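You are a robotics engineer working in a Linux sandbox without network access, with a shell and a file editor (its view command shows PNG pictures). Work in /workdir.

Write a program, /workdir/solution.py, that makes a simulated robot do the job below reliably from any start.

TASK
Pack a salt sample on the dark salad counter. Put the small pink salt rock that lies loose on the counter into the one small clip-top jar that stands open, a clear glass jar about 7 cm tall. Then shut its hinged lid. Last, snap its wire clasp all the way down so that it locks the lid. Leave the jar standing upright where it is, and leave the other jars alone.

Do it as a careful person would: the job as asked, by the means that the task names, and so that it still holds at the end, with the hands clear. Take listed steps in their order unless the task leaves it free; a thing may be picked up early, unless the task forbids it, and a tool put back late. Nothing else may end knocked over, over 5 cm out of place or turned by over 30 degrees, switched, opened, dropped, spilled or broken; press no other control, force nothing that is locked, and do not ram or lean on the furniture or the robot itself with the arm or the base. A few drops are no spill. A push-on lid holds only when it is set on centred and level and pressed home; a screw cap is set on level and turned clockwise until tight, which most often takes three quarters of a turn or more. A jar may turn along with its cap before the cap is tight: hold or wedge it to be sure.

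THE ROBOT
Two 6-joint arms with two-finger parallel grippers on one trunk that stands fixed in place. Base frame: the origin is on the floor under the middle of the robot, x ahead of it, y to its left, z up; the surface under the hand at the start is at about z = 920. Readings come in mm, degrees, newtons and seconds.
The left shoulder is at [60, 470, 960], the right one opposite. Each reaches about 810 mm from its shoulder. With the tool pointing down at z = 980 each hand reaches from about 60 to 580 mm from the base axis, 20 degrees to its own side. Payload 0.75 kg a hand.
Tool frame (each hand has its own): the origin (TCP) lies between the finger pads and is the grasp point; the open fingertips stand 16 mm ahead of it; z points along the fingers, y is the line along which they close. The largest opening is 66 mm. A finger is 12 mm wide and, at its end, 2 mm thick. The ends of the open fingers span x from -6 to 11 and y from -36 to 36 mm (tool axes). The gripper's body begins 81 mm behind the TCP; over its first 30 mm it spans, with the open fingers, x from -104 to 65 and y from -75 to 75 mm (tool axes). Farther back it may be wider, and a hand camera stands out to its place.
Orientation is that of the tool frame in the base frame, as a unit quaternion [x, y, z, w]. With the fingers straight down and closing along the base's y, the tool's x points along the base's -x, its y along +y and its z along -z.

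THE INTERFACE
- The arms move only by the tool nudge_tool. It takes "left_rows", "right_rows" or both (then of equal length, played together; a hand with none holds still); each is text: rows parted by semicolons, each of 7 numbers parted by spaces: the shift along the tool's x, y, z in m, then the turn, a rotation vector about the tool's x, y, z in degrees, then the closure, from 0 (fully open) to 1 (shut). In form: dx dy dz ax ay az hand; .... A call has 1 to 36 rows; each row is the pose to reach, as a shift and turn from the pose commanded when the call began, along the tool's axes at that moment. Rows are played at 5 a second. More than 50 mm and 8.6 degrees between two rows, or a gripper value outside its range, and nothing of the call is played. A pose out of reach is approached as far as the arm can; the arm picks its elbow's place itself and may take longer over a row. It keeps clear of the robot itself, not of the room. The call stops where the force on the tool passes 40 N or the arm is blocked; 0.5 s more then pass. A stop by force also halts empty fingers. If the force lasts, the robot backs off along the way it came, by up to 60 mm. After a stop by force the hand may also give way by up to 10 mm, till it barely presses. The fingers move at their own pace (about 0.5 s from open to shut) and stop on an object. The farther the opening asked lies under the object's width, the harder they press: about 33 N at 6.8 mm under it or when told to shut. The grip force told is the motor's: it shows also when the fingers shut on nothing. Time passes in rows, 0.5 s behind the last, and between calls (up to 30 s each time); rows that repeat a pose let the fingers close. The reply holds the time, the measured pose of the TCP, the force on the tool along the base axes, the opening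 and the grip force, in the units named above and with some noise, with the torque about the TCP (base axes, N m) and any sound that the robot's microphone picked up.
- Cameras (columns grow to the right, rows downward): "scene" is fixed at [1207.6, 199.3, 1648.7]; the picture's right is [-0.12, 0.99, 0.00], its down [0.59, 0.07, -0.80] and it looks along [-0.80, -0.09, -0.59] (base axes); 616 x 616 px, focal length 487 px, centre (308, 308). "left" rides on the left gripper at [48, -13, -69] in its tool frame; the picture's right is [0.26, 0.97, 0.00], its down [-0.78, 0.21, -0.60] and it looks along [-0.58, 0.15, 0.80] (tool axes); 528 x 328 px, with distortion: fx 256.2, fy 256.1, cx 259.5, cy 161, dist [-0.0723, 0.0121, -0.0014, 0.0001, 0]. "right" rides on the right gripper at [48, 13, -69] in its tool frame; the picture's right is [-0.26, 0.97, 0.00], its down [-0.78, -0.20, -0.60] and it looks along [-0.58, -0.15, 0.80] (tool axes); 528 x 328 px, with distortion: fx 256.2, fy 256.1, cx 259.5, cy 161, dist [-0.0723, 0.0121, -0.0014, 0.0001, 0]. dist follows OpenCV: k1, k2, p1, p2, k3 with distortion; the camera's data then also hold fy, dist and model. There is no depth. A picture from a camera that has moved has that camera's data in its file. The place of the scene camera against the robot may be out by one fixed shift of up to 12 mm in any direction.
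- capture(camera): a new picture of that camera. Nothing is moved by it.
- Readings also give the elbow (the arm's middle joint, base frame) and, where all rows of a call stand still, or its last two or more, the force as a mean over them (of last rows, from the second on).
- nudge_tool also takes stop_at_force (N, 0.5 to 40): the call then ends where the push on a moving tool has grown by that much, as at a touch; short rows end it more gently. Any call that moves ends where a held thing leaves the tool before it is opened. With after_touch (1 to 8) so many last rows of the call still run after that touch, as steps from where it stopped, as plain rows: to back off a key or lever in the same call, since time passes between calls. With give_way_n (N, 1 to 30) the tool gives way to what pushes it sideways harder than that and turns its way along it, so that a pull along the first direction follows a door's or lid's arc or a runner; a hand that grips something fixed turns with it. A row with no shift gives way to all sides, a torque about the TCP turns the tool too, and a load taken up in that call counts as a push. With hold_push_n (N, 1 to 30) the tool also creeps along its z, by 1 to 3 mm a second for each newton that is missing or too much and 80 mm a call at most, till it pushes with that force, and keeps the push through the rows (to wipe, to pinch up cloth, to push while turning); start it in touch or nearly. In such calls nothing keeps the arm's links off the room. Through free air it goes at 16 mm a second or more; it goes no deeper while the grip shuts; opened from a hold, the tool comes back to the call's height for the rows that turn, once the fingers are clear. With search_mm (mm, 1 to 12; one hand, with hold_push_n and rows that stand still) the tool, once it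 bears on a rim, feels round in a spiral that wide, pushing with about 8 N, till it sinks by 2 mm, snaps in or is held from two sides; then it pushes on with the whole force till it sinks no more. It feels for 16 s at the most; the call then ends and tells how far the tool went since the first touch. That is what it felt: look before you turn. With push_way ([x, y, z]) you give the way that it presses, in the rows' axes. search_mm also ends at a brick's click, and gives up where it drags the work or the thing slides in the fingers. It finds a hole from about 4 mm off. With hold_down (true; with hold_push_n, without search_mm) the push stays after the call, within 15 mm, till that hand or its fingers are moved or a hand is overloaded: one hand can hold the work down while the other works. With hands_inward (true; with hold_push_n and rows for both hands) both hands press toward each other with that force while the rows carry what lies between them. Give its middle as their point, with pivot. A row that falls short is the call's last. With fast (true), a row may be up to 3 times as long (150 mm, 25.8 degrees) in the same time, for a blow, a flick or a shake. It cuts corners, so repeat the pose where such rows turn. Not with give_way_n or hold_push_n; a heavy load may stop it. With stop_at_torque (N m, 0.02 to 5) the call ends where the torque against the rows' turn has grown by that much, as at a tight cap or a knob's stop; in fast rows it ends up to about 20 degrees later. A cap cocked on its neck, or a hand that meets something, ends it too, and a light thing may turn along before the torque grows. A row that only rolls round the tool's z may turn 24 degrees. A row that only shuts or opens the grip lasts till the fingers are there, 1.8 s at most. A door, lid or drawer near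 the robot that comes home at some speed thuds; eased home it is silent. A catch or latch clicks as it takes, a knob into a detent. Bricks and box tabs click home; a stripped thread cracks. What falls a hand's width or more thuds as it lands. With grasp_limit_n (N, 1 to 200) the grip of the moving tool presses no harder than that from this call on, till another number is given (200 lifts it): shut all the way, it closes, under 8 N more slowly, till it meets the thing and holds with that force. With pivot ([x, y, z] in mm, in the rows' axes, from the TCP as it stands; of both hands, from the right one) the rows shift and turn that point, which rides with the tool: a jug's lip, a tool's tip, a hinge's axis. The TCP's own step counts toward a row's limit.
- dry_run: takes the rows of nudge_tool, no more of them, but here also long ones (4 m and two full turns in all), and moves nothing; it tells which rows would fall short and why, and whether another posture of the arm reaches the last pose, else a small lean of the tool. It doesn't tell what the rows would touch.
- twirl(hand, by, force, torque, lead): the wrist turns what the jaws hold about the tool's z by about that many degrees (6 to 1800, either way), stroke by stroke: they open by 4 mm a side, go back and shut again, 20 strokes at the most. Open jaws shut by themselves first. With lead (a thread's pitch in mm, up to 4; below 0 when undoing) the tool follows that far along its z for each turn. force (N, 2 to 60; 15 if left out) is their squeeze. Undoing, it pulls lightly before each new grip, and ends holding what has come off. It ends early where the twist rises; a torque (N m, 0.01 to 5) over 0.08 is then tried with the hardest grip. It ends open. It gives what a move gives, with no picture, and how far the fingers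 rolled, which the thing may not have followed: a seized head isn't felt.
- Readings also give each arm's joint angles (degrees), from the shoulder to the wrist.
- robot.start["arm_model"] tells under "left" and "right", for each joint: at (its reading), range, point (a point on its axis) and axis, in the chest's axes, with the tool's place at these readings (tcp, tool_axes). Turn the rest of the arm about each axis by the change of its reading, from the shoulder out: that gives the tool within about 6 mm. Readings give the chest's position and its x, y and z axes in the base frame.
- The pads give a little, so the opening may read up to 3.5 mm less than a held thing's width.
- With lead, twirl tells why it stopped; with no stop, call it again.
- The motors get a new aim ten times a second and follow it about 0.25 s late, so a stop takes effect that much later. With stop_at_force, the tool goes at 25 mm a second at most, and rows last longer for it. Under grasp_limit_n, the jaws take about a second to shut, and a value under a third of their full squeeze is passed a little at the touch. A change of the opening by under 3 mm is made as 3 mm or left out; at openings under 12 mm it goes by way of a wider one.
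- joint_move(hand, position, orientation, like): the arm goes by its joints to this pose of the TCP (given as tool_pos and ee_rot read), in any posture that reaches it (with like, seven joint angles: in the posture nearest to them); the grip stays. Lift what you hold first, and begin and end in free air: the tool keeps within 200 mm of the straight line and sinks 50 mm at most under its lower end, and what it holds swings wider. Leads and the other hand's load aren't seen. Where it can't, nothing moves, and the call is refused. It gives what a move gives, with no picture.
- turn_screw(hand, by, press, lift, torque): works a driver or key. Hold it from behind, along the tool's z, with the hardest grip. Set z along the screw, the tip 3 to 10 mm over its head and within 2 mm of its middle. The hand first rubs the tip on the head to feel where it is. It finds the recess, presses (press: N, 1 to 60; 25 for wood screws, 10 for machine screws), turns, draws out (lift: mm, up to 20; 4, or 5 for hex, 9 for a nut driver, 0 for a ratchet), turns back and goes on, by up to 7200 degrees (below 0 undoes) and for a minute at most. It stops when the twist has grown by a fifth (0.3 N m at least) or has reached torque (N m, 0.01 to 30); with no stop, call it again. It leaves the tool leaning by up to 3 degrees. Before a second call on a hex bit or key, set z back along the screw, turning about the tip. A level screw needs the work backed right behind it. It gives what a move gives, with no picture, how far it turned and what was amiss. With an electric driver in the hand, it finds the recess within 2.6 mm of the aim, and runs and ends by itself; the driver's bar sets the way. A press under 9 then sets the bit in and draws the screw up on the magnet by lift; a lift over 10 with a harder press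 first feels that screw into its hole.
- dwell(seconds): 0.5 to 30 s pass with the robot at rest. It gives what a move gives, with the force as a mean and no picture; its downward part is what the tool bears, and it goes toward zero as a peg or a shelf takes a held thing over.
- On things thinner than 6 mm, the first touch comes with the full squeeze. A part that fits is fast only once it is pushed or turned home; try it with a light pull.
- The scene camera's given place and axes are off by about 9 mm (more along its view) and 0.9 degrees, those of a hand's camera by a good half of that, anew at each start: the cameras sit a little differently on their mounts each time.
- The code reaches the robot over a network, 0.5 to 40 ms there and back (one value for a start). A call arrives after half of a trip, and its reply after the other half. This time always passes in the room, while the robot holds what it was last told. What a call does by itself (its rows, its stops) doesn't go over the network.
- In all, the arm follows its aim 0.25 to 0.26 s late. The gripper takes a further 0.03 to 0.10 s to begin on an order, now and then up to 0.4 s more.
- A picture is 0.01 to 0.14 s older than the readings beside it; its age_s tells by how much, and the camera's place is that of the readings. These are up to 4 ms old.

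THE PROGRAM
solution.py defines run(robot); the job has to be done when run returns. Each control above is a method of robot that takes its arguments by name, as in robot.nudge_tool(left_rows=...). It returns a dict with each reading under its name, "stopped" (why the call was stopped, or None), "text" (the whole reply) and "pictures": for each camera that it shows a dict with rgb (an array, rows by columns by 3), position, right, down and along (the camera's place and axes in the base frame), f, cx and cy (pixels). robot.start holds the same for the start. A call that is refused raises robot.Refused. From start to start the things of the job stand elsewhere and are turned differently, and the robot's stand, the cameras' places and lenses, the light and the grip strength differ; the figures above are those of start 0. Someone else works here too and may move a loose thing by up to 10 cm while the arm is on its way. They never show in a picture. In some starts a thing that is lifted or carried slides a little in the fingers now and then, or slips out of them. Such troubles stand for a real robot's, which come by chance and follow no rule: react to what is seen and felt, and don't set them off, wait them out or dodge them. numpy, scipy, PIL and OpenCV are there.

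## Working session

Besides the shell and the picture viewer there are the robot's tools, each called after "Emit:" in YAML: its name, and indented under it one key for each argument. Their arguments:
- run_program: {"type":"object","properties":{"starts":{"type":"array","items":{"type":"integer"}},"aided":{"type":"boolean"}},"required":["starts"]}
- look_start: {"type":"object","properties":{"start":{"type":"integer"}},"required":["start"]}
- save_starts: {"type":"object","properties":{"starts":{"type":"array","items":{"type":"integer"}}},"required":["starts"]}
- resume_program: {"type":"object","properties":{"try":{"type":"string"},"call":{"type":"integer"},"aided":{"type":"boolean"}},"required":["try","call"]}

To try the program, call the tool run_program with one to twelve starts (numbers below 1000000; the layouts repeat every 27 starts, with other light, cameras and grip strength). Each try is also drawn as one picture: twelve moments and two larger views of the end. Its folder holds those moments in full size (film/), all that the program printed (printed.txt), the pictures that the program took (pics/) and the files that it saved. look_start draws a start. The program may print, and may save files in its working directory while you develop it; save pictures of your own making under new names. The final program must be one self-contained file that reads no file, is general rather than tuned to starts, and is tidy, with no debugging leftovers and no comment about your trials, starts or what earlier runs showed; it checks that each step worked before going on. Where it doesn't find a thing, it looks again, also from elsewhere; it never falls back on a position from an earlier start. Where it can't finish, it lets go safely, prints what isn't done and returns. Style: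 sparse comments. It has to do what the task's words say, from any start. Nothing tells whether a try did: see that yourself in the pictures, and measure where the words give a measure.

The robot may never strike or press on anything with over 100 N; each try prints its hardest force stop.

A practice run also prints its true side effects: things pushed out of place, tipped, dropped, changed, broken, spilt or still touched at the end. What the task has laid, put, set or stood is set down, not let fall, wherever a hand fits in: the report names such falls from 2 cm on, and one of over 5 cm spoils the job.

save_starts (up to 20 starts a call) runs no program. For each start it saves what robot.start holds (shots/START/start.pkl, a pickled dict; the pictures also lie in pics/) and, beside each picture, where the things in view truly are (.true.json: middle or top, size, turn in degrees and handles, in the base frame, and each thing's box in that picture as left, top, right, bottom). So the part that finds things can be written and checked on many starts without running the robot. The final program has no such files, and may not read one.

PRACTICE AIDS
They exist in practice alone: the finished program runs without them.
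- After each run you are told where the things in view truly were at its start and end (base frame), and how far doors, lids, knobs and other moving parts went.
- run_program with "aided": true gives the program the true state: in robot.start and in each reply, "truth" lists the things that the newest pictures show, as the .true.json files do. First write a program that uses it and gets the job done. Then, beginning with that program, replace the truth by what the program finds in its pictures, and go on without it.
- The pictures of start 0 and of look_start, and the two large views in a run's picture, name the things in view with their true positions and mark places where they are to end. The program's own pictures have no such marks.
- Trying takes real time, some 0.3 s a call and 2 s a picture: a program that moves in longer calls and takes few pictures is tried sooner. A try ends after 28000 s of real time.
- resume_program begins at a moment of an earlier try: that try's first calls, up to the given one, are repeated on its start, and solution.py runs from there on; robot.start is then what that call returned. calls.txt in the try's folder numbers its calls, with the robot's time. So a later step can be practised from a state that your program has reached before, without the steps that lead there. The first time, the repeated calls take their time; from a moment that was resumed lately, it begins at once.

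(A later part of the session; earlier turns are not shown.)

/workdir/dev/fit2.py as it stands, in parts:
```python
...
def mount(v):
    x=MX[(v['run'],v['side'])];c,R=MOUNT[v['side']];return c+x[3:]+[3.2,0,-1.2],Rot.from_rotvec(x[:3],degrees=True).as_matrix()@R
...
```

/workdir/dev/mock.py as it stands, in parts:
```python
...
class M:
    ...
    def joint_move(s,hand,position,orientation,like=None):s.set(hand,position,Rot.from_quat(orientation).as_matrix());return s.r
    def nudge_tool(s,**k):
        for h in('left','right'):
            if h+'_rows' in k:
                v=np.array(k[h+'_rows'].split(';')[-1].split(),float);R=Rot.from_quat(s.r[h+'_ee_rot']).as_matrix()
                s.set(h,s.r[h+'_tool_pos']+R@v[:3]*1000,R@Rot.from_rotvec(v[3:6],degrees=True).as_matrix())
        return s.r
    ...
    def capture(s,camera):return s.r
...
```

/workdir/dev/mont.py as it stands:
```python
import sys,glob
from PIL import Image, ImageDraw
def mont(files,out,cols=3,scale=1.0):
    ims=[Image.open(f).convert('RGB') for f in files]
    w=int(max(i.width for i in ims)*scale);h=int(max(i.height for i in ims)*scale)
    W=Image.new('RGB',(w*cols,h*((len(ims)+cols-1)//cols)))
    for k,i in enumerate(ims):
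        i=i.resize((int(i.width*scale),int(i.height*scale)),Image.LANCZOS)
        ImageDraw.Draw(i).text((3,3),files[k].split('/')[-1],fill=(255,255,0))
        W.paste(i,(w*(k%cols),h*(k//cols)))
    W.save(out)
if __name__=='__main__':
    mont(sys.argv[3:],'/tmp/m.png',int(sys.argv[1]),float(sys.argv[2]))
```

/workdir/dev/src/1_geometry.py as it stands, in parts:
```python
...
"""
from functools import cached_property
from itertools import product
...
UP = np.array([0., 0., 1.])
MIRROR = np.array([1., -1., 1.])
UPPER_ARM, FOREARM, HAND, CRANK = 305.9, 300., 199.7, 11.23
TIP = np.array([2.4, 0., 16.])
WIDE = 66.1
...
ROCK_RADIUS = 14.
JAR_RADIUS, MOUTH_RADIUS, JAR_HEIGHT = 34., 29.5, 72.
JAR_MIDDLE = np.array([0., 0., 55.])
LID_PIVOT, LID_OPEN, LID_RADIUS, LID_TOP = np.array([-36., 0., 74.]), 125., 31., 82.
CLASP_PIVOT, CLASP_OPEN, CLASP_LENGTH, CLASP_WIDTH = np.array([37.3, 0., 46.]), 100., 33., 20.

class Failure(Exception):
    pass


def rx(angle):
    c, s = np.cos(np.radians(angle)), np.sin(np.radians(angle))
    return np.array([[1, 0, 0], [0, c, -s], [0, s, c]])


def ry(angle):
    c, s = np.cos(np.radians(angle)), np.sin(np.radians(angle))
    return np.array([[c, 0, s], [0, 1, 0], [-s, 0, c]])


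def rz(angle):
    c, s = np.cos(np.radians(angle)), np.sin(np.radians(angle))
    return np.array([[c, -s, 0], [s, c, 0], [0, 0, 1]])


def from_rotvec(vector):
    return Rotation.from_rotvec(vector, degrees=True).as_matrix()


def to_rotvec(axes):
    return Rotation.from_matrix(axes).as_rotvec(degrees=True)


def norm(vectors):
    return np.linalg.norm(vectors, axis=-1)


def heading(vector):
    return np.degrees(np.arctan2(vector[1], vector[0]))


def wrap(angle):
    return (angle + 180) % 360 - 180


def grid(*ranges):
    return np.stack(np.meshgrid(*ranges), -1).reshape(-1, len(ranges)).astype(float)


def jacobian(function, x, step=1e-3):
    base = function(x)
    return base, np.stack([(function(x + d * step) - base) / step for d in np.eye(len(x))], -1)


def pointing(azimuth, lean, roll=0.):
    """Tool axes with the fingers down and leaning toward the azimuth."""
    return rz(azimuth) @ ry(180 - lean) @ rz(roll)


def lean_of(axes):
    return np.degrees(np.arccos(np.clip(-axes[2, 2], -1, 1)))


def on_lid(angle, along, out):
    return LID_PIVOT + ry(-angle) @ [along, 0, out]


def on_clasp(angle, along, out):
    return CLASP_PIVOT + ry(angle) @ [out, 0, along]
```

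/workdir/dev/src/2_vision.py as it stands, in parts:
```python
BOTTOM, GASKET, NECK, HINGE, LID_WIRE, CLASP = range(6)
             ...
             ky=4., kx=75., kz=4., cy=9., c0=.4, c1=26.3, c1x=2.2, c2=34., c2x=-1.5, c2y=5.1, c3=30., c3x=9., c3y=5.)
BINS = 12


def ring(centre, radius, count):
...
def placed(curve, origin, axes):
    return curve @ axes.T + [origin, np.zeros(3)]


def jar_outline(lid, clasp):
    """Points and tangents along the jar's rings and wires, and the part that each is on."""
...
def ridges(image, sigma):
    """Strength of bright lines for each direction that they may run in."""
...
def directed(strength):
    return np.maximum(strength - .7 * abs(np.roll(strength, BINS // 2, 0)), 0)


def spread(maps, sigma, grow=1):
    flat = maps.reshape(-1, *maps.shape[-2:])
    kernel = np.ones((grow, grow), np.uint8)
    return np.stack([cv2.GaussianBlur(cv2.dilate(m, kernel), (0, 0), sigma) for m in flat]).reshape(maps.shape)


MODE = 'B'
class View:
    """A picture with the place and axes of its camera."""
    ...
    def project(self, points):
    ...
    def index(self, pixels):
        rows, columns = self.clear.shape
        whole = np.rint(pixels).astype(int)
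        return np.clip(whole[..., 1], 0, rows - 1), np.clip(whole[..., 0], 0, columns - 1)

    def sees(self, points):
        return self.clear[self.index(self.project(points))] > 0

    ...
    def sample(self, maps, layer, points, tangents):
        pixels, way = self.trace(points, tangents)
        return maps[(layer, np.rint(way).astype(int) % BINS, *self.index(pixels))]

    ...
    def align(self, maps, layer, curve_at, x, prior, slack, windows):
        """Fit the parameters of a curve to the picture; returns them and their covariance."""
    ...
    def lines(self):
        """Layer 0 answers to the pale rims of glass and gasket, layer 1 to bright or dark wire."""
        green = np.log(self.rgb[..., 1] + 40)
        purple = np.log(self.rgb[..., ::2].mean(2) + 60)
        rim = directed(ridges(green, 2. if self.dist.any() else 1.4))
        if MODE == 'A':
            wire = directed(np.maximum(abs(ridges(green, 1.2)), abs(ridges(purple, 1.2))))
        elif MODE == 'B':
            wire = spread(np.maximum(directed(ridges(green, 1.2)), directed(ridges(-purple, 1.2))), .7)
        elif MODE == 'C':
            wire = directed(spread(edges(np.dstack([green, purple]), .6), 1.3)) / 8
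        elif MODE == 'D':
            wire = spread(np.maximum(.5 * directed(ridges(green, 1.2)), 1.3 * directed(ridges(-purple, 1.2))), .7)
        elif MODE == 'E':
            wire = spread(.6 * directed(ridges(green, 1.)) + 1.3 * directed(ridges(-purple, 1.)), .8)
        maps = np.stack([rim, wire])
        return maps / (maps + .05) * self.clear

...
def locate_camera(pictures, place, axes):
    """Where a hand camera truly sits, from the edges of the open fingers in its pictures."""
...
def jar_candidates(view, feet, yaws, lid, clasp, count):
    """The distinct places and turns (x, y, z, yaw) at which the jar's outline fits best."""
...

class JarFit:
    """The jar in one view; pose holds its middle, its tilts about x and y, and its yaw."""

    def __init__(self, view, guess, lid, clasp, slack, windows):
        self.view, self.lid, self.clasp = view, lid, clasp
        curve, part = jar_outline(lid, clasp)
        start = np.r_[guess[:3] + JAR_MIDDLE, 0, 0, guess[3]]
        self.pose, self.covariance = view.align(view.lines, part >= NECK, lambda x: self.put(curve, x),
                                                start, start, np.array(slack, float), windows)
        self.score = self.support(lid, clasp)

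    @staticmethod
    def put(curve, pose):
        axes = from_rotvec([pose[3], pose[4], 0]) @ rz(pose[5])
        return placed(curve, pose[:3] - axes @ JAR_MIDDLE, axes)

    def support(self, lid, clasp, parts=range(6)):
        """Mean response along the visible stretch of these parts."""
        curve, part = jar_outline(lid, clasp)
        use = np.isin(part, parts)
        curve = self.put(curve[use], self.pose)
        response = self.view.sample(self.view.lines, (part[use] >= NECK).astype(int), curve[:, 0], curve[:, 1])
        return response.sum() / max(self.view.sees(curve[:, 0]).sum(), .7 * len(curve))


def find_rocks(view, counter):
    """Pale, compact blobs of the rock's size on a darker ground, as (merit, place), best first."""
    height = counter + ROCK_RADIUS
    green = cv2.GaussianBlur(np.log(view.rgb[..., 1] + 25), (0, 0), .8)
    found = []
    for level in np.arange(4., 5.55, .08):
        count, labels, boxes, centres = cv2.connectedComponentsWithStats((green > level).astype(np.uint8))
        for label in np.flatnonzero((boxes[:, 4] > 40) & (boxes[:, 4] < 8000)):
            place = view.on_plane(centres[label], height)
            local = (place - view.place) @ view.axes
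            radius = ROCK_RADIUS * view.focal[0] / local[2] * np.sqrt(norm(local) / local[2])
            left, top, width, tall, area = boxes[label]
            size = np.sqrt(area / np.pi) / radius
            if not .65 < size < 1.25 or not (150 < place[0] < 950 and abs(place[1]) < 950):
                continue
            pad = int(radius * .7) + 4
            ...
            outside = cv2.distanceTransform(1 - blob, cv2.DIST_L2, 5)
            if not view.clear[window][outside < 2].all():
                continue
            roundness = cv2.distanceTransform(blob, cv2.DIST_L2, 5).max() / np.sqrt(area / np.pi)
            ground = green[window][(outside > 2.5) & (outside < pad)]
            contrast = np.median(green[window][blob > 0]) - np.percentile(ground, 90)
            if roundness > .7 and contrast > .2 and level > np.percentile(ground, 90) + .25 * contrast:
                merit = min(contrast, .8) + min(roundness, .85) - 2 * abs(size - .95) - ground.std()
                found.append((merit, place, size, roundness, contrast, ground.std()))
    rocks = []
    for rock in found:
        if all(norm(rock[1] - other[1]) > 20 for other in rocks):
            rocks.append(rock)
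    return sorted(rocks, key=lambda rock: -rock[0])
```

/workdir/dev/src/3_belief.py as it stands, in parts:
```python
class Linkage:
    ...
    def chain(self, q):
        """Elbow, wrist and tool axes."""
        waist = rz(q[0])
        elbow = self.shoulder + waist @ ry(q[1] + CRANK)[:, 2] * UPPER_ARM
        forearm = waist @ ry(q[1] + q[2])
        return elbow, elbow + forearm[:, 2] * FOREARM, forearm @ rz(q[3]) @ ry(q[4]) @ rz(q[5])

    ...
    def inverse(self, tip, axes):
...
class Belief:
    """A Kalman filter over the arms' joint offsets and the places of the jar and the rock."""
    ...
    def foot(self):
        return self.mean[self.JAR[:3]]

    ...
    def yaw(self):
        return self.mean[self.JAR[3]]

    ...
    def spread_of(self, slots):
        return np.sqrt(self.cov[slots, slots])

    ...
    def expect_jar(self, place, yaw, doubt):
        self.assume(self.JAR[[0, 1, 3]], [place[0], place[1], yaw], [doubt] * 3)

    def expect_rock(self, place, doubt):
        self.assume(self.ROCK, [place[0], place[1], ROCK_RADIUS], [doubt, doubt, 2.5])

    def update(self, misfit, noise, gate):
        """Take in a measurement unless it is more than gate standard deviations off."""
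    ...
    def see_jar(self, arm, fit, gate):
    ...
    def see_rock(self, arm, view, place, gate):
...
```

Emit:
run_program:
  starts: [11]
  aided: true

```text
start 11: the program ran to its end; ended at 24 s after 16 calls; force stops 0; side effects: none; picture: runs/024_start11/film.png
truly, at the start (base frame, mm): small pink salt rock middle [484.0, 48.0, 937.0], turned 178.0 degrees; clip-top jar middle [405.0, -100.0, 958.0], turned 84.0 degrees; clip-top jar lid middle [344.0, -94.0, 1023.0], turned to 125.0 degrees (shut 0.0, open 125.0); clip-top jar clasp middle [462.0, -105.0, 960.0], turned to 100.0 degrees (shut 0.0, open 100.0); clump of cucumber slices middle [505.0, -502.0, 1023.0], turned -162.0 degrees; big cork lid middle [521.0, -550.0, 1131.0], turned 84.0 degrees; clump of cucumber slices middle [529.0, -501.0, 985.0], turned 171.0 degrees; clump of cucumber slices middle [554.0, -513.0, 1023.0], turned 138.0 degrees
truly, at the end (base frame, mm): small pink salt rock middle [397.0, -96.0, 939.0], turned -180.0 degrees; clip-top jar middle [405.0, -100.0, 958.0], turned 84.0 degrees; clip-top jar lid middle [344.0, -94.0, 1023.0], turned to 125.0 degrees (shut 0.0, open 125.0); clip-top jar clasp middle [462.0, -106.0, 960.0], turned to 100.0 degrees (shut 0.0, open 100.0)
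truly, parts that move: clip-top jar lid turns from 0 (shut) to 125 (open) degrees: 125 at the start, 125 to 125 on the way, 125 at the end; clip-top jar clasp turns from 0 (shut) to 100 (open) degrees: 100 at the start, 100 to 100 on the way, 100 at the end
at aim [ 65. 158.  12.] tip [ 63.6 157.7  11. ] F [-13. -21.  -2.] w 66.0 jar [0. 0. 0.] 0.0 0 lid 125.0 clasp 100.0 
up aim [ 63. 155. 145.] tip [ 61.6 155.1 144.3] F [-18. -26. -12.] w 25.7 jar [0. 0. 0.] 0.0 0 lid 125.0 clasp 100.0 
over aim [  0.   0. 140.] tip [  0.4   0.4 139. ] F [18. 24. 11.] w 25.7 jar [0. 0. 0.] 0.0 0 lid 125.0 clasp 100.0 
in aim [ 0.  0. 80.] tip [ 0.6 -1.5 80.2] F [4. 5. 7.] w 25.7 jar [0. 0. 0.] 0.0 0 lid 125.0 clasp 100.0 
{'name': 'small pink salt rock', 'centre': [404.0, -103.0, 1005.0], 'size': [27.0, 27.0, 29.0], 'yaw': 166.0, 'tilt': 44, 'foot_top_z': [982.0, 1029.0]}
drop aim  tip [ 0.6 -1.5 80.1] F [4. 5. 7.] w 39.6 jar [0. 0. 0.] 0.0 0 lid 125.0 clasp 100.0 
{'name': 'small pink salt rock', 'centre': [397.0, -96.0, 939.0], 'size': [27.0, 27.0, 29.0], 'yaw': -180.0, 'tilt': 90, 'foot_top_z': [921.0, 957.0]}
```

```bash
cd /workdir; python dev/mont.py 2 1 $(ls runs/024_start11/pics/0[01][1-9]_right.png runs/024_start11/pics/010_right.png 2>/dev/null | sort)
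```

```text
(no output)
```

View /tmp/m.png

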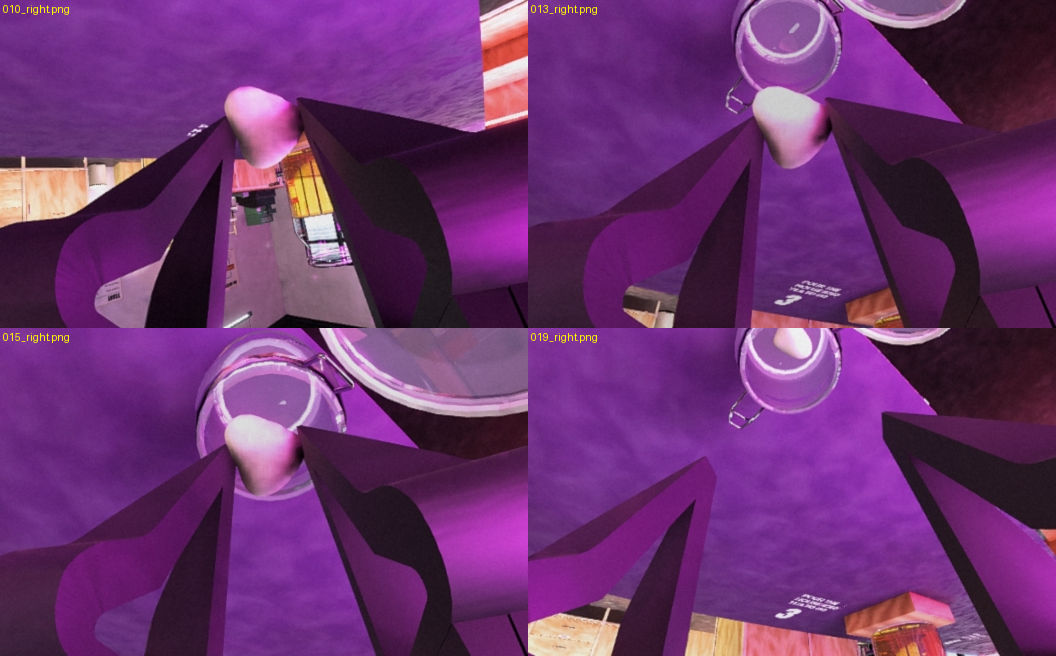

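```bash
cd /workdir && cat > dev/src/4_arm.py <<'E'
STIFFNESS = np.array([43., 265., 227., 78., 37., 10.4]) * 1000 * np.radians(1) ** 2
JOINT_LOW, JOINT_HIGH = np.array([-120, -70, 23, -165, 15, -165]), np.array([120, 67, 160, 165, 122, 165])
JOINT_EASE = np.array([10, 5, 25, 70, 12, 20])


def box_points(low, high):
    points = grid(*[np.linspace(a, b, int((b - a) / 20) + 2) for a, b in zip(low, high)])
    return points[((points == low) | (points == high)).any(1)]


CAMERA_BRACKET = box_points([-112, -25, -155], [-35, 25, -100])
HAND_BODY = np.vstack([CAMERA_BRACKET, box_points([-35, -75, -140], [35, 75, -97]),
                       box_points([35, -30, -125], [63, 30, -88]), box_points([-38, -38, -240], [38, 38, -140])])
HELD_ROCK = np.array([d / norm(d) * (ROCK_RADIUS + 3) for d in grid(*[[-1, 0, 1]] * 3) if d.any()]) - 3 * UP


def finger_points(opening):
    """Points on the two fingers in tool axes, measured from between their tips."""
    depth = np.array([0., 4, 8, 12, 16, 20, 25, 31, 38, 46, 55, 66, 80, 97])
    inner, outer = opening / 2 + .1 * depth, opening / 2 + 2.5 + .52 * np.minimum(depth, 60)
    back, front = -4.8 - .35 * depth, 4.7 + .19 * depth
    section = [(back, inner), (0 * depth, inner), (front, inner), (front, (inner + outer) / 2), (front, outer),
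               (0 * depth, outer), (-front, outer), ((back - front) / 2, (inner + outer) / 2)]
    finger = np.vstack([np.c_[x, y, -depth] for x, y in section])
    return np.vstack([finger, finger * MIRROR])


def at(pose, points):
    return pose[0] + points @ pose[1].T


def backed(pose, distance):
    return pose[0] - pose[1][:, 2] * distance, pose[1]


def raised(pose, height):
    return pose[0] + UP * height, pose[1]


def between(start, end, spacing):
    turn = to_rotvec(start[1].T @ end[1])
    count = int(max(norm(end[0] - start[0]) / spacing, norm(turn) / 5)) + 1
    return [(start[0] + (end[0] - start[0]) * t, start[1] @ from_rotvec(turn * t))
            for t in np.arange(1, count + 1) / count]


def strain(q):
    """The cost of a posture near the joints' limits; infinite beyond them."""
    if q is None:
        return np.inf
    slack = np.minimum(q - JOINT_LOW, JOINT_HIGH - q)
    return np.inf if slack.min() < 0 else float(np.sum(np.maximum(1 - slack / JOINT_EASE, 0) ** 2 * [1, 1, 3, 1, 1, 1]))


def lag(q, way):
    """How far friction and weight leave the joints from their aim, by the way they last turned."""
    load = np.sin(np.radians(q[1] + CRANK))
    forward = np.array([-.15, .1 + .45 * load, 0, -.15, -.15, -.2])
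    backward = np.array([.15, 1.45 + 1.7 * load, .85, .15, .3, .2])
    return (forward * (1 + way) + backward * (1 - way)) / 2


class Arm(Linkage):
    """One arm, driven in true joint angles as the belief has them."""

    def __init__(self, robot, side):
        super().__init__(side)
        self.robot = robot
        self.belief = None
        self.read(robot.start)
        self.command = self.reported
        self.opening = WIDE
        self.holding = False
        self.parked = False
        self.goal, self.way, self.bias = self.reading, np.zeros(6), np.zeros(6)
        self.pictures = [robot.start['pictures'][side]]
        view, (tip, axes) = View(self.pictures[0]), self.reported
        self.mount = self.given_mount = TIP + (view.place - tip) @ axes, axes.T @ view.axes
        self.sightings = []

    def read(self, reply):
        self.reply = reply
        axes = Rotation.from_quat(reply[f'{self.side}_ee_rot']).as_matrix()
        self.reported = reply[f'{self.side}_tool_pos'] + axes @ TIP, axes
        self.width = reply[f'{self.side}_grip_width']
        joints = np.delete(reply[f'{self.side}_joint angles'], 2) * [-self.hand, 1, 1, -self.hand, 1, -self.hand]
        exact = self.inverse(*self.reported)
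        self.reading = exact if exact is not None and abs(exact - joints).max() < .4 else joints

    @property
    def offsets(self):
        return self.belief.mean[self.slots]

    @property
    def joints(self):
        return self.reading + self.offsets

    @property
    def pose(self):
        return self.forward(self.joints)

    def camera(self, q):
        tip, axes = self.forward(q)
        return tip + axes @ (self.mount[0] - TIP), axes @ self.mount[1]

    def rest_at(self, command):
        self.command = command
        self.goal, self.way, self.bias = self.reading, np.zeros(6), np.zeros(6)

    def take_over(self):
        """Rows are relative to the commanded pose, so begin with an absolute command."""
        tip, axes = self.forward(self.reading - [0, 3, 0, 0, 0, 0])
        try:
            self.read(self.robot.joint_move(hand=self.side, position=(tip - axes @ TIP).tolist(),
                                            orientation=Rotation.from_matrix(axes).as_quat().tolist(),
                                            like=list(self.reply[f'{self.side}_joint angles'])))
            self.rest_at(self.reported if self.reply['stopped'] else (tip, axes))
        except self.robot.Refused:
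            self.rest_at(self.command)

    def send(self, poses, openings):
        for first in range(0, len(poses), 36):
            tip, axes = self.command
            rows = []
            for pose, opening in zip(poses[first:first + 36], openings[first:]):
                shift = (pose[0] - pose[1] @ TIP - tip + axes @ TIP) @ axes / 1000
                closure = np.clip(1 - opening / WIDE, 0, 1)
                rows.append(' '.join(f'{v:.6f}' for v in (*shift, *to_rotvec(axes.T @ pose[1]), closure)))
            self.read(self.robot.nudge_tool(**{f'{self.side}_rows': '; '.join(rows)}))
            self.command = poses[first + len(rows) - 1]
            if self.reply['stopped']:
                self.rest_at(self.reported)
                raise Setback(self.reply['stopped'])

    def follow(self, path, opening=None, rest=1):
        """Play postures, one a row, aiming off by the joints' lag; the opening changes evenly."""
        poses, last = [], self.command
        for q in np.asarray(path) - self.offsets:
            turn = q - self.goal
            self.way = self.way + (np.sign(turn) - self.way) * np.minimum(abs(turn) / .2, 1)
            self.goal = q
            pose = self.forward(q - lag(q, self.way) - self.bias)
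            step = pose[0] - last[0] - (pose[1] - last[1]) @ TIP
            short = norm(step) < 49 and norm(to_rotvec(last[1].T @ pose[1])) < 8.5
            poses += [pose] if short else between(last, pose, 40)
            last = pose
        opening = self.opening if opening is None else opening
        openings = list(np.linspace(self.opening, opening, len(poses) + 1)[1:])
        self.opening = opening
        self.send(poses + [last] * rest, openings + [opening] * rest)

    def solve(self, poses):
        path = [self.inverse(*pose) for pose in poses]
        if any(q is None for q in path):
            raise Setback('a pose is out of reach')
        return path

    def glide(self, pose, spacing=10., opening=None):
        self.follow(self.solve(between(self.forward(self.goal + self.offsets), pose, spacing)), opening)

    def settle(self, pose, tolerance=1.2):
        """Glide to a pose in free air and work off what the readings show to be left."""
        self.glide(pose, 8.)
        target = self.solve([pose])[0]
        for _ in range(3):
            aim = self.inverse(*self.command)
            if aim is None or norm(self.pose[0] - pose[0]) < tolerance:
                return
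            self.bias = self.reading - aim - lag(self.reading, self.way)
            self.goal = self.reading
            miss = target - self.joints
            self.way = np.where(abs(miss) > .08, np.sign(miss), self.way)
            self.follow([target])

    def grip(self, opening, rows=3):
        self.opening = min(opening, WIDE)
        self.send([self.command] * rows, [self.opening] * rows)

    def yielding(self, pose, point, force):
        """The posture to aim at so that this point of the hand presses with a force while the pose holds."""
        q = self.solve([pose])[0]
        local = (point - pose[0]) @ pose[1]
        return q + force @ jacobian(lambda v: at(self.forward(v), local), q)[1] / STIFFNESS

    def unhidden(self):
        """The pixels of the hand camera that the fingers and their load leave free."""
        view = View(self.pictures[0], self.mount[0] - TIP, self.mount[1])
        fingers = finger_points(self.width if self.holding else WIDE).reshape(2, -1, 3)
        for body in [f[f[:, 2] > -70] for f in fingers] + [HELD_ROCK] * self.holding:
            cv2.fillConvexPoly(view.clear, cv2.convexHull(view.project(body).astype(np.int32)), 0)
        return cv2.erode(view.clear, np.ones((7, 7), np.uint8))

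    def view(self):
        picture = self.robot.capture(camera=self.side)['pictures'][self.side]
        if len(self.pictures) < 3 and self.width > WIDE - .6:
            self.pictures.append(picture)
            self.mount = locate_camera(self.pictures, *self.given_mount)
        view = View(picture, *self.camera(self.joints))
        view.clear = self.unhidden()
        return view


def box_distance(points, half):
    beyond = abs(points) - half
    return norm(np.maximum(beyond, 0)) + np.minimum(beyond.max(-1), 0)


def radial(points):
    return np.stack([norm(points[..., :2]), points[..., 2]], -1)


def wall_distance(points):
    half = np.array([JAR_RADIUS - MOUTH_RADIUS, JAR_HEIGHT]) / 2
    return box_distance(radial(points) - [MOUTH_RADIUS, 0] - half, half)


def lid_distance(points, angle):
    return box_distance(radial((points - LID_PIVOT) @ ry(-angle) - [36, 0, 3.5]), [LID_RADIUS, 4.5])


def clasp_distance(points, angle):
    half = np.array([4, CLASP_WIDTH / 2, CLASP_LENGTH / 2])
    return box_distance((points - CLASP_PIVOT) @ ry(angle) - [3, 0, half[2]], half)


E
cat > dev/src/5_cell.py <<'E'
class Cell:
    """Both arms and what is known of the counter: moving about safely and looking."""

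    def __init__(self, robot):
        self.robot = robot
        self.arms = [Arm(robot, 'left'), Arm(robot, 'right')]
        self.belief = Belief(self.arms)
        for arm in self.arms:
            arm.belief = self.belief
        self.arm = None
        self.lid, self.clasp = LID_OPEN, CLASP_OPEN
        self.fit = None
        self.free_spots = {}

    def from_jar(self, pose, turn=0.):
        axes = rz(self.belief.yaw + turn)
        return self.belief.foot + axes @ pose[0], axes @ pose[1]

    def room(self, points):
        """The least distance of these points from the counter and the jar."""
        local = (points - self.belief.foot) @ rz(self.belief.yaw)
        return min(local[:, 2].min(), wall_distance(local).min(), lid_distance(local, self.lid).min(),
                   clasp_distance(local, self.clasp).min())

    def exposure(self, pose):
        """How far the hand reaches, low down, beyond the free counter around the jar and the rock."""
        points = at(pose, np.vstack([HAND_BODY[::5], np.zeros(3)])) - self.belief.foot * UP
        spots = [spot[:2] for spot in self.free_spots.values()]
        away = norm(points[:, None, :2] - np.linspace(spots[0], spots[-1], 6)).min(1) if spots else np.inf
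        return max(np.minimum(away - 200, 250 - points[:, 2]).max(), 0)

    def body_fits(self, arm, q, margin=6.):
        pose = arm.forward(q)
        elbow, wrist, _ = arm.chain(q)
        links = np.vstack([np.linspace(elbow, wrist, 16)[:-2], np.linspace(arm.shoulder, elbow, 12)])
        body = at(pose, HAND_BODY)
        return (self.room(body) > margin and norm(body[:len(CAMERA_BRACKET), None] - links).min() > 36
                and norm(body - arm.shoulder).min() > 120)

    def hand_room(self, arm, pose):
        return self.room(at(pose, np.vstack([finger_points(arm.width), finger_points(arm.opening), HELD_ROCK])))

    def effort(self, arm, poses):
        """The cost of going through these poses with this arm; infinite where it cannot."""
        path = []
        for pose in poses:
            path.append(arm.inverse(*pose))
            if strain(path[-1]) == np.inf:
                return np.inf
        if len(path) > 1 and abs(np.diff(path, axis=0)).max() > 70:
            return np.inf
        return max(map(strain, path)) + abs(path[0] - arm.joints).max() / 150

    def choose(self, options):
        """The cheapest of the options (cost, arm, poses, finish) that fits, as (cost, arm, plan).

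        finish() does the slow part of planning; it gives a further cost and the plan, or None.
        """
        ranked = [(cost + self.effort(arm, poses), arm, poses, finish) for cost, arm, poses, finish in options]
        best = np.inf, None, None
        for cost, arm, poses, finish in sorted(ranked, key=lambda option: option[0]):
            if cost >= best[0]:
                break
            cost += max(map(self.exposure, poses)) / 25
            if cost < best[0] and all(self.body_fits(arm, q) for q in arm.solve(poses)):
                extra, plan = finish() or (np.inf, None)
                if cost + extra < best[0]:
                    best = cost + extra, arm, plan
        return best

    def travel(self, arm, pose):
        """Go to a pose through free air, over the top where the direct way is too tight."""
        start, goal = arm.goal + arm.offsets, arm.solve([pose])[0]
        ends = [arm.forward(start), pose]
        margin = min(20, *[self.hand_room(arm, end) - 2 for end in ends])
        allowed = max(map(self.exposure, ends)) + 10
        best = np.inf, None
        for first, second in sorted(product((0, 6, 13, 22, 35), repeat=2), key=sum):
            corners = [start, start - [0, first, 0, 0, 0, 0], goal - [0, second, 0, 0, 0, 0], goal]
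            path = np.vstack([np.linspace(a, b, int((abs(b - a) * [2, 2, 2, 1, 1, 1]).max() / 3) + 2)
                              for a, b in zip(corners, corners[1:])])
            poses = [arm.forward(q) for q in path]
            risk = (max(margin - min(self.hand_room(arm, p) for p in poses), 0) * 10
                    + max(max(map(self.exposure, poses)) - allowed, 0))
            if risk < best[0]:
                risk += 20 * sum(not self.body_fits(arm, q, 4.) for q in path)
            if risk < best[0]:
                best = risk, path
            if risk == 0:
                break
        arm.follow(self.paced(arm, best[1]), rest=2)

    @staticmethod
    def paced(arm, path):
        """A path resampled into rows, with a gentle start and stop."""
        poses = [arm.forward(q) for q in path]
        steps = [max(norm(b[0] - a[0]) / (25 if arm.holding else 36), norm(to_rotvec(a[1].T @ b[1])) / 7.5)
                 for a, b in zip(poses, poses[1:])]
        along = np.r_[0, np.cumsum(np.maximum(steps, abs(np.diff(path, axis=0)).max(1) / 10) + 1e-6)]
        speeds = np.convolve(np.ones(int(along[-1]) + 1), np.ones(3))
        times = np.cumsum(speeds) / speeds.sum() * along[-1]
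        return np.stack([np.interp(times, along, joint) for joint in path.T], 1)

    def park(self, arm):
        if not arm.parked:
            self.travel(arm, (arm.shoulder + [215, -40 * arm.hand, 250], pointing(-10 * arm.hand, 12)))
            arm.parked = True

    def use(self, arm):
        for other in self.arms:
            if other is not arm:
                self.park(other)
        if arm.parked:
            arm.take_over()
        self.arm, arm.parked = arm, False

    def back_off(self):
        """Get the working hand out into free air after a setback."""
        arm = self.arm
        if arm is None or arm.parked:
            return
        try:
            if arm.holding and not self.still_holding(arm):
                arm.holding = False
            if not arm.holding:
                arm.grip(arm.width + 10)
            if self.hand_room(arm, arm.pose) < 15:
                out = [arm.inverse(*pose) for pose in between(arm.pose, raised(backed(arm.pose, 35), 15), 10)]
                arm.follow([q for q in out if q is not None] or [arm.joints - [0, 5, 0, 0, 0, 0]])
            if not arm.holding:
                arm.grip(WIDE)
        except Setback as setback:
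            print(f'while backing off: {setback}')
        arm.take_over()

    @staticmethod
    def still_holding(arm):
        arm.grip(0, 2)
        return 17 < arm.width < 38

    def look(self, arm, points, earlier=(), wish=lambda sight: 0):
        """Take a view of the points, from elsewhere than the earlier camera poses."""
        self.use(arm)
        if not arm.holding and arm.opening < WIDE:
            arm.grip(WIDE, 2)
        target = (points.min(0) + points.max(0)) / 2
        outward = heading(target - arm.shoulder)
        probe = View(arm.pictures[0])
        probe.clear = arm.unhidden()
        spots = [(0, -.38), (.45, -.35), (-.45, -.35)] if arm.holding else [(0, -.2)]
        turns = [pointing(outward + side, lean, side + roll) for roll in range(-180, 180, 30)
                 for lean, side in [(0, 0), *product((15, 30, 45, 58), (-90, -45, 0, 45, 90))]]

        def finish(pose):
            if self.hand_room(arm, pose) > 25:
                probe.place, probe.axes = at(pose, arm.mount[0] - TIP), pose[1] @ arm.mount[1]
                return 6 * (1 - probe.sees(points).mean()), pose

        options = []
        for axes, spot in product(turns, spots):
            sight = axes @ arm.mount[1] @ [*spot, 1] / norm([*spot, 1])
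            slope = np.degrees(np.arcsin(-sight[2]))
            likeness = sum(max(1 - norm(to_rotvec(old.T @ axes @ arm.mount[1])) / 70, 0)
                           + .5 * max(1 - norm(old[:, 2] - axes @ arm.mount[1][:, 2]) / .6, 0) for old in earlier)
            for distance in (190, 230, 280, 350, 440) if slope > 25 else ():
                pose = target - sight * distance - axes @ (arm.mount[0] - TIP), axes
                cost = (distance - 190) / 60 + ((slope - 58) / 20) ** 2 + 4 * likeness + wish(sight)
                options.append((cost, arm, [pose], partial(finish, pose)))
        _, _, pose = self.choose(options)
        if pose is None:
            return None
        self.travel(arm, pose)
        return arm.view()

    def scene_view(self):
        return View(self.robot.capture(camera='scene')['pictures']['scene'])

    def survey(self):
        """Views of the whole counter: from the scene camera, then from both hands held high."""
        yield self.scene_view()
        for arm in self.arms:
            self.park(arm)
        yield self.scene_view()
        for arm, inward in product(self.arms, (-20, 20, 55)):
            self.use(arm)
            azimuth = -inward * arm.hand
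            self.travel(arm, (arm.shoulder + rz(azimuth) @ [330, 0, 255], pointing(azimuth, 5)))
            yield arm.view()

    def sight_jar(self, arm, view):
        """Update the jar's place, lid and clasp from a hand's view; False where it does not show there."""
        belief = self.belief
        doubt = belief.spread_of(belief.JAR[:2]).max() if len(arm.sightings) < 2 else 0
        ray = belief.foot + JAR_MIDDLE - view.place
        for reach, swing in ((min(30 + 2 * doubt, 80), 32), (135, 180)):
            span = np.arange(-reach, reach + 1, 3)
            feet = belief.foot + grid(span, span, [0] if arm.sightings else [-16, -8, 0, 8, 16]) @ [[1, 0, 0], [0, 1, 0], ray / ray[2]]
            fit = fit_jar(view, feet, belief.yaw + np.arange(-swing, swing, 4), self.lid, self.clasp, len(arm.sightings) > 1)
            if fit is None:
                continue
            if not belief.see_jar(arm, fit, 5):
                before = belief.mean.copy(), belief.cov.copy()
                belief.expect_jar(fit.pose, fit.pose[5], 30)
                if not belief.see_jar(arm, fit, 5):
                    belief.mean, belief.cov = before
                    continue
            self.fit, self.lid, self.clasp = fit, fit.lid, fit.clasp
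            self.free_spots['jar'] = belief.foot
            arm.sightings.append(view.axes)
            return True
        return False

    def look_at_jar(self, arm, wish=lambda sight: 0):
        """Look until this arm has seen the jar from enough sides to work on it precisely."""
        failed = []
        while len(failed) < 3:
            points = at(self.from_jar((np.zeros(3), np.eye(3))), jar_outline(self.lid, self.clasp)[0][::3, 0])
            view = self.look(arm, points, failed + arm.sightings * (len(arm.sightings) < 3), wish)
            if view is None:
                return False
            if not self.sight_jar(arm, view):
                failed.append(view.axes)
            elif len(arm.sightings) >= 3:
                return True
        return False

    def nearest_arm(self, place):
        return min(self.arms, key=lambda arm: norm(place[:2] - arm.shoulder[:2]))

    def find_jar(self):
        feet = grid(np.arange(200, 850, 3), np.arange(-800, 800, 3), [self.belief.foot[2]])
        for view in self.survey():
            guesses = jar_candidates(view, feet, np.arange(0, 360, 8), self.lid, self.clasp, 8)
            fits = [JarFit(view, guess, self.lid, self.clasp, [20, 20, 5, 1, 1, 20, 1], (3, 2)) for guess in guesses]
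            best = max(fits, key=lambda fit: fit.score, default=None)
            if best and best.score > .4:
                self.belief.expect_jar(best.pose, best.pose[5], 25)
                self.free_spots['jar'] = self.belief.foot
                if self.look_at_jar(self.nearest_arm(best.pose)):
                    return
        raise Failure('the jar was not found')

    def check_jar(self, arm, wish=lambda sight: 0):
        self.belief.loosen_jar(6)
        if not self.look_at_jar(arm, wish):
            self.find_jar()
            raise Setback('the jar was not where it had stood')

    def ready(self, arm, wish=lambda sight: 0):
        """Whether this arm can go to work at once; if not, it looks at the jar first."""
        if arm is self.arm and len(arm.sightings) >= 3:
            return True
        self.check_jar(arm, wish)
        return False

    def sight_rock(self, arm, view):
        belief = self.belief
        for merit, place in find_rocks(view, belief.foot[2]):
            if merit > ROCK_MERIT and norm(place - belief.rock) < 170:
                if not belief.see_rock(arm, view, place, 3.5):
                    belief.expect_rock(place, 30)
                    belief.see_rock(arm, view, place, np.inf)
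                self.free_spots['rock'] = belief.rock
                return True
        return False

    def look_at_rock(self, arm):
        failed = []
        while len(failed) < 2:
            view = self.look(arm, self.belief.rock + 2 * HELD_ROCK, failed)
            if view is None:
                return False
            if self.sight_rock(arm, view):
                return True
            failed.append(view.axes)
        return False

    def find_rock(self):
        tried = []
        for view in self.survey():
            rocks = [(merit - max(norm(place - self.belief.foot) - 350, 0) / 500, place)
                     for merit, place in find_rocks(view, self.belief.foot[2])]
            for merit, place in sorted(rocks, key=lambda rock: -rock[0])[:2]:
                if merit > .6 and sum(norm(place - old) < 40 for old in tried) < 2:
                    tried.append(place)
                    self.belief.expect_rock(place, 30)
                    self.free_spots['rock'] = place
                    if self.look_at_rock(self.nearest_arm(place)):
                        return
                    del self.free_spots['rock']
        raise Failure('the salt rock was not found')


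E
cat > dev/src/6_job.py <<'E'
GRASP_DEPTH = 3.5
HIGHEST_RELEASE = 63.
CLASP_RAISED = 15.
CLASP_SQUEEZABLE = 34.


def leanings(arm, place, leans, sides, roll_step=30):
    """Tool axes that lean away from the arm's shoulder or to the side of that, with their leans."""
    outward = heading(place - arm.shoulder)
    for lean, side, roll in product(leans, sides, range(-180, 180, roll_step)):
        if lean or not side:
            yield lean, pointing(outward + side, lean, side + roll)


class Job(Cell):
    """The three steps of the task."""

    def __init__(self, robot):
        super().__init__(robot)
        self.to_do = ['the salt rock is not in the jar', 'the lid is not shut', 'the clasp is not locked']

    def persist(self, step, tries):
        """Repeat a step until it reports that it is done."""
        for _ in range(tries):
            try:
                if step():
                    return
            except (Setback, self.robot.Refused) as setback:
                print(f'trying again: {setback}')
                self.back_off()
        raise Failure('it did not work in repeated tries')

    def plan_grasp(self, arm, place):
        def finish(pose):
            fingers = np.vstack([at(backed(pose, back), finger_points(56)) for back in (0, 25, 50)])
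            clear = self.room(fingers + 10 * UP)
            if fingers[:, 2].min() - self.belief.foot[2] > 3 and clear > 3:
                return max(10 - clear, 0) / 2, pose

        options = []
        for lean, axes in leanings(arm, place, (0, 8, 16, 24, 30, 36, 42, 48, 52, 56), (0, -30, 30), 15):
            if abs(axes[2, 1]) < .15:
                pose = place + axes[:, 2] * GRASP_DEPTH, axes
                options.append((lean / 15 + 8 * abs(axes[2, 1]), arm, [backed(pose, 50), pose], partial(finish, pose)))
        return self.choose(options)

    def plan_release(self, arm, width):
        """The pose at which the fingers hold the rock deepest in the jar's mouth and can still open."""
        fingers = finger_points(width + 5)

        def finish(axes):
            near = np.vstack([fingers[fingers[:, 2] > -40], HELD_ROCK]) @ axes.T
            entries = grid(np.arange(-6, 7, 2), np.arange(-6, 7, 2), [JAR_HEIGHT])
            tips = entries[:, None] + np.arange(-21, 24, 1.5)[:, None] * axes[:, 2]
            free = np.logical_and.accumulate(wall_distance(tips[:, :, None] + near).min(2) > .7, 1).sum(1)
            entry = np.argmax(free - norm(entries[:, :2]) / 20)
            pose = tips[entry, max(free[entry] - 1, 0)], axes
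            hand = np.vstack([at(backed(pose, back), fingers) for back in (0, 25, 50)])
            if pose[0][2] < HIGHEST_RELEASE and lid_distance(hand, self.lid).min() > 6:
                return max(pose[0][2] - 56, 0) / 3, pose

        options = []
        for lean, axes in leanings(arm, self.belief.foot, (0, 8, 16, 22, 28, 34, 40, 45), (0, -35, 35)):
            mouth = self.belief.foot + UP * JAR_HEIGHT, axes
            options.append((lean / 10 + 5 * abs(axes[2, 1]), arm, [backed(mouth, 40), backed(mouth, -15)],
                            partial(finish, rz(-self.belief.yaw) @ axes)))
        return self.choose(options)

    def choose_rock_arm(self):
        """The arm to pick the rock with, preferably one that also reaches into the jar."""
        costs = [self.plan_grasp(arm, self.belief.rock)[0] + min(self.plan_release(arm, 28)[0], 30) for arm in self.arms]
        if min(costs) == np.inf:
            raise Failure('neither hand can take the salt rock where it lies')
        return self.arms[int(np.argmin(costs))]

    def pick(self):
        self.find_rock()
        if norm(self.belief.rock[:2] - self.belief.foot[:2]) < MOUTH_RADIUS:
            return
        arm = self.choose_rock_arm()
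        if arm is not self.arm or len(arm.sightings) < 3:
            self.look_at_jar(arm)
            if not self.look_at_rock(arm):
                raise Setback('the rock is no longer there')
        axes = None
        for _ in range(4):
            expected = self.belief.rock
            if axes is None:
                plan = self.plan_grasp(arm, expected)[2]
                if plan is None:
                    raise Setback('this hand cannot take the rock there')
                axes = plan[1]
            self.travel(arm, backed((expected, axes), 50 - GRASP_DEPTH))
            if not self.sight_rock(arm, arm.view()):
                raise Setback('the rock is not under the hand')
            moved = norm(self.belief.rock - expected)
            if moved < 8:
                break
            if moved > 15:
                axes = None
        pose = backed((self.belief.rock, axes), -GRASP_DEPTH)
        arm.glide(backed(pose, 25), opening=56)
        arm.settle(pose, 1.5)
        arm.follow(arm.solve([pose] * 5), opening=22)
        if not self.still_holding(arm):
            raise Setback('the fingers missed the rock')
        arm.holding = True
        arm.glide(backed(pose, 50))

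    def let_go(self, arm, pose, back):
        arm.grip(arm.width + 6.5, 4)
        arm.holding = False
        arm.glide(backed(pose, 8), 4., arm.opening + 7)
        arm.glide(backed(pose, back))

    def hand_on(self, arm):
        """Set the rock down on the bare counter between its place and the jar, for the other hand."""
        other = self.arms[arm is self.arms[0]]
        view, rock, jar = self.scene_view(), self.belief.rock, self.belief.foot
        spots = []
        for share, nearer in product(np.linspace(0, .8, 9), range(0, 161, 20)):
            start = rock + (jar - rock) * share * [1, 1, 0]
            spot = start - [nearer, 0, 0]
            if norm(spot[:2] - jar[:2]) > 130 and is_bare(view, np.linspace(start, spot, 9), jar[2]) or not nearer:
                spots.append((max(norm(spot - a.shoulder) for a in self.arms), spot))
        for _, spot in sorted(spots, key=lambda entry: entry[0]):
            pose = self.plan_grasp(arm, spot)[2]
            if pose is not None and self.plan_grasp(other, spot)[2] is not None:
                self.free_spots['rock'] = spot
                self.travel(arm, backed(pose, 50))
                arm.glide(raised(pose, -1), 6.)
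                self.let_go(arm, pose, 50)
                return
        raise Failure('no place on the counter is within the reach of both hands')

    def put_in(self, arm):
        for _ in range(4):
            plan = self.plan_release(arm, arm.width)[2]
            if plan is None:
                return False
            expected = self.belief.foot
            self.travel(arm, backed(self.from_jar(plan), 55))
            if not self.still_holding(arm):
                raise Setback('the rock slipped from the fingers')
            self.belief.loosen_jar(1.5)
            if not self.sight_jar(arm, arm.view()):
                self.check_jar(arm)
                self.travel(arm, backed(self.from_jar(plan), 55))
            if norm(self.belief.foot - expected) < 6:
                pose = self.from_jar(plan)
                arm.settle(backed(pose, 25), 2.)
                arm.glide(pose, 5.)
                self.let_go(arm, pose, 55)
                return True
        raise Setback('the jar keeps turning up elsewhere')

    def pack_rock(self):
        if not any(arm.holding for arm in self.arms):
            self.pick()
        arm = next((arm for arm in self.arms if arm.holding), self.arm)
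        self.use(arm)
        if arm.holding and not self.put_in(arm):
            self.hand_on(arm)
            return False
        self.check_jar(arm, lambda sight: 25 * (1 + sight[2]))
        return self.fit.holds_rock()

    def plan_lid(self):
        """Shut fingers carry the lid over by its top edge, sliding up along it as it turns."""
        angles = np.r_[np.arange(self.lid, 14, -6), 12]
        fingers = finger_points(0)

        def edge(angle, axes):
            depth = np.interp(angle, [40, 65, 125], [0, 9, 20])
            return on_lid(angle, np.interp(angle, [40, 60], [58, 67]), 8) + axes[:, 2] * depth, axes

        def touching(angle, axes):
            way = ry(-min(angle, 100))[:, 2]
            tips = edge(angle, axes)[0] + np.arange(30, -10, -.7)[:, None] * way
            free = lid_distance(tips[:, None] + fingers @ axes.T, angle).min(1) > 1
            return tips[max(np.logical_and.accumulate(free).sum() - 1, 0)], axes

        def finish(axes):
            arc = [touching(angle, axes) for angle in angles]
            behind = arc[0][0] + ry(-min(self.lid, 90))[:, 2] * 12, axes
            if all(wall_distance(at(pose, fingers)).min() > 4 for pose in arc):
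                return 0, [self.from_jar(pose) for pose in [raised(behind, 32), behind] + arc]

        options = []
        for arm in self.arms:
            for lean, axes in leanings(arm, self.belief.foot, (0, 10, 20, 28, 36, 45), range(-150, 181, 30), 45):
                axes = rz(-self.belief.yaw) @ axes
                blunt = np.degrees(np.arcsin(-axes[0, 2])) + 27 * abs(axes[0, 1]) + 15 * abs(axes[0, 0]) - 4 * axes[0, 0]
                cost = max(blunt - 10, 0) ** 2 / 200 + (lean / 30) ** 2 + 3 * axes[1, 2] ** 2 + (arm is not self.arm)
                first = edge(self.lid, axes)
                poses = [(first[0] + [-22, 0, 32], axes)] + [edge(angle, axes) for angle in [*angles[::4], 12]]
                options.append((cost, arm, [self.from_jar(raised(p, 3)) for p in poses], partial(finish, axes)))
        return self.choose(options)

    def from_the_side(self, sight):
        """The cost of a line of sight for judging the clasp's angle."""
        local = sight @ rz(self.belief.yaw)
        return 8 * max(.6 - abs(local[1]), 0) + 8 * max(local[0] + .05, 0)

    def shut_lid(self):
        _, arm, poses = self.plan_lid()
        if arm is None:
            raise Failure('neither hand reaches behind the lid')
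        if not self.ready(arm):
            return self.lid == 0
        arm.grip(0, 1)
        self.travel(arm, poses[0])
        arm.settle(poses[1], 2.5)
        arm.glide(poses[2], 5.)
        arm.follow(arm.solve(poses[3:]))
        self.lid = 0
        arm.follow([arm.goal + arm.offsets - [0, lift, 0, 0, 0, 0] for lift in (1, 2, 3.5)])
        self.check_jar(arm, self.from_the_side)
        return self.lid == 0

    def plan_stroke(self, clasp, turn, arms):
        """Pinch the clasp by its sides and swing it up about its pivot as far as the arm can follow."""
        def finish(poses, end):
            hands = [at(pose, finger_points(width)) for pose in poses for width in (CLASP_WIDTH, 44)]
            hand = np.vstack(hands)
            gap = min(wall_distance(hand).min(), lid_distance(hand, 0).min())
            if gap > 2:
                return max(5 - gap, 0) / 2, (poses, end)

        options = []
        for arm, lean, skew, roll in product(arms, range(-5, 56, 5), (0, -8, 8, -15, 15), (0, 180)):
            first = ry(clasp) @ rz(skew) @ ry(-clasp) @ pointing(180, lean, roll)
            along = np.interp(lean, [10, 40], [24, 20])
            poses = []
            for swing in np.linspace(0, clasp - CLASP_RAISED, int((clasp - CLASP_RAISED) / 6) + 2):
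                axes = ry(-swing) @ first
                poses.append((on_clasp(clasp - swing, along, 3) + axes[:, 2] * (8 + abs(skew) / 6), axes))
                if lean - swing < -22 or strain(arm.inverse(*self.from_jar(poses[-1], turn))) == np.inf:
                    break
                if swing > 11:
                    whole = [backed(poses[0], 16), *poses, backed(poses[-1], 16)]
                    more = np.ceil(max(clasp - swing - CLASP_SQUEEZABLE + 6, 0) / swing)
                    cost = 1.5 * more + (clasp - swing) / 20 + (skew / 9) ** 2 + 2 * (arm is not self.arm)
                    checked = [self.from_jar(pose, turn) for pose in whole[:1] + whole[1:-2:3] + whole[-2:]]
                    options.append((cost, arm, checked, partial(finish, whole, clasp - swing)))
        return self.choose(options)

    def plan_squeeze(self, clasp, turn, contact=70.):
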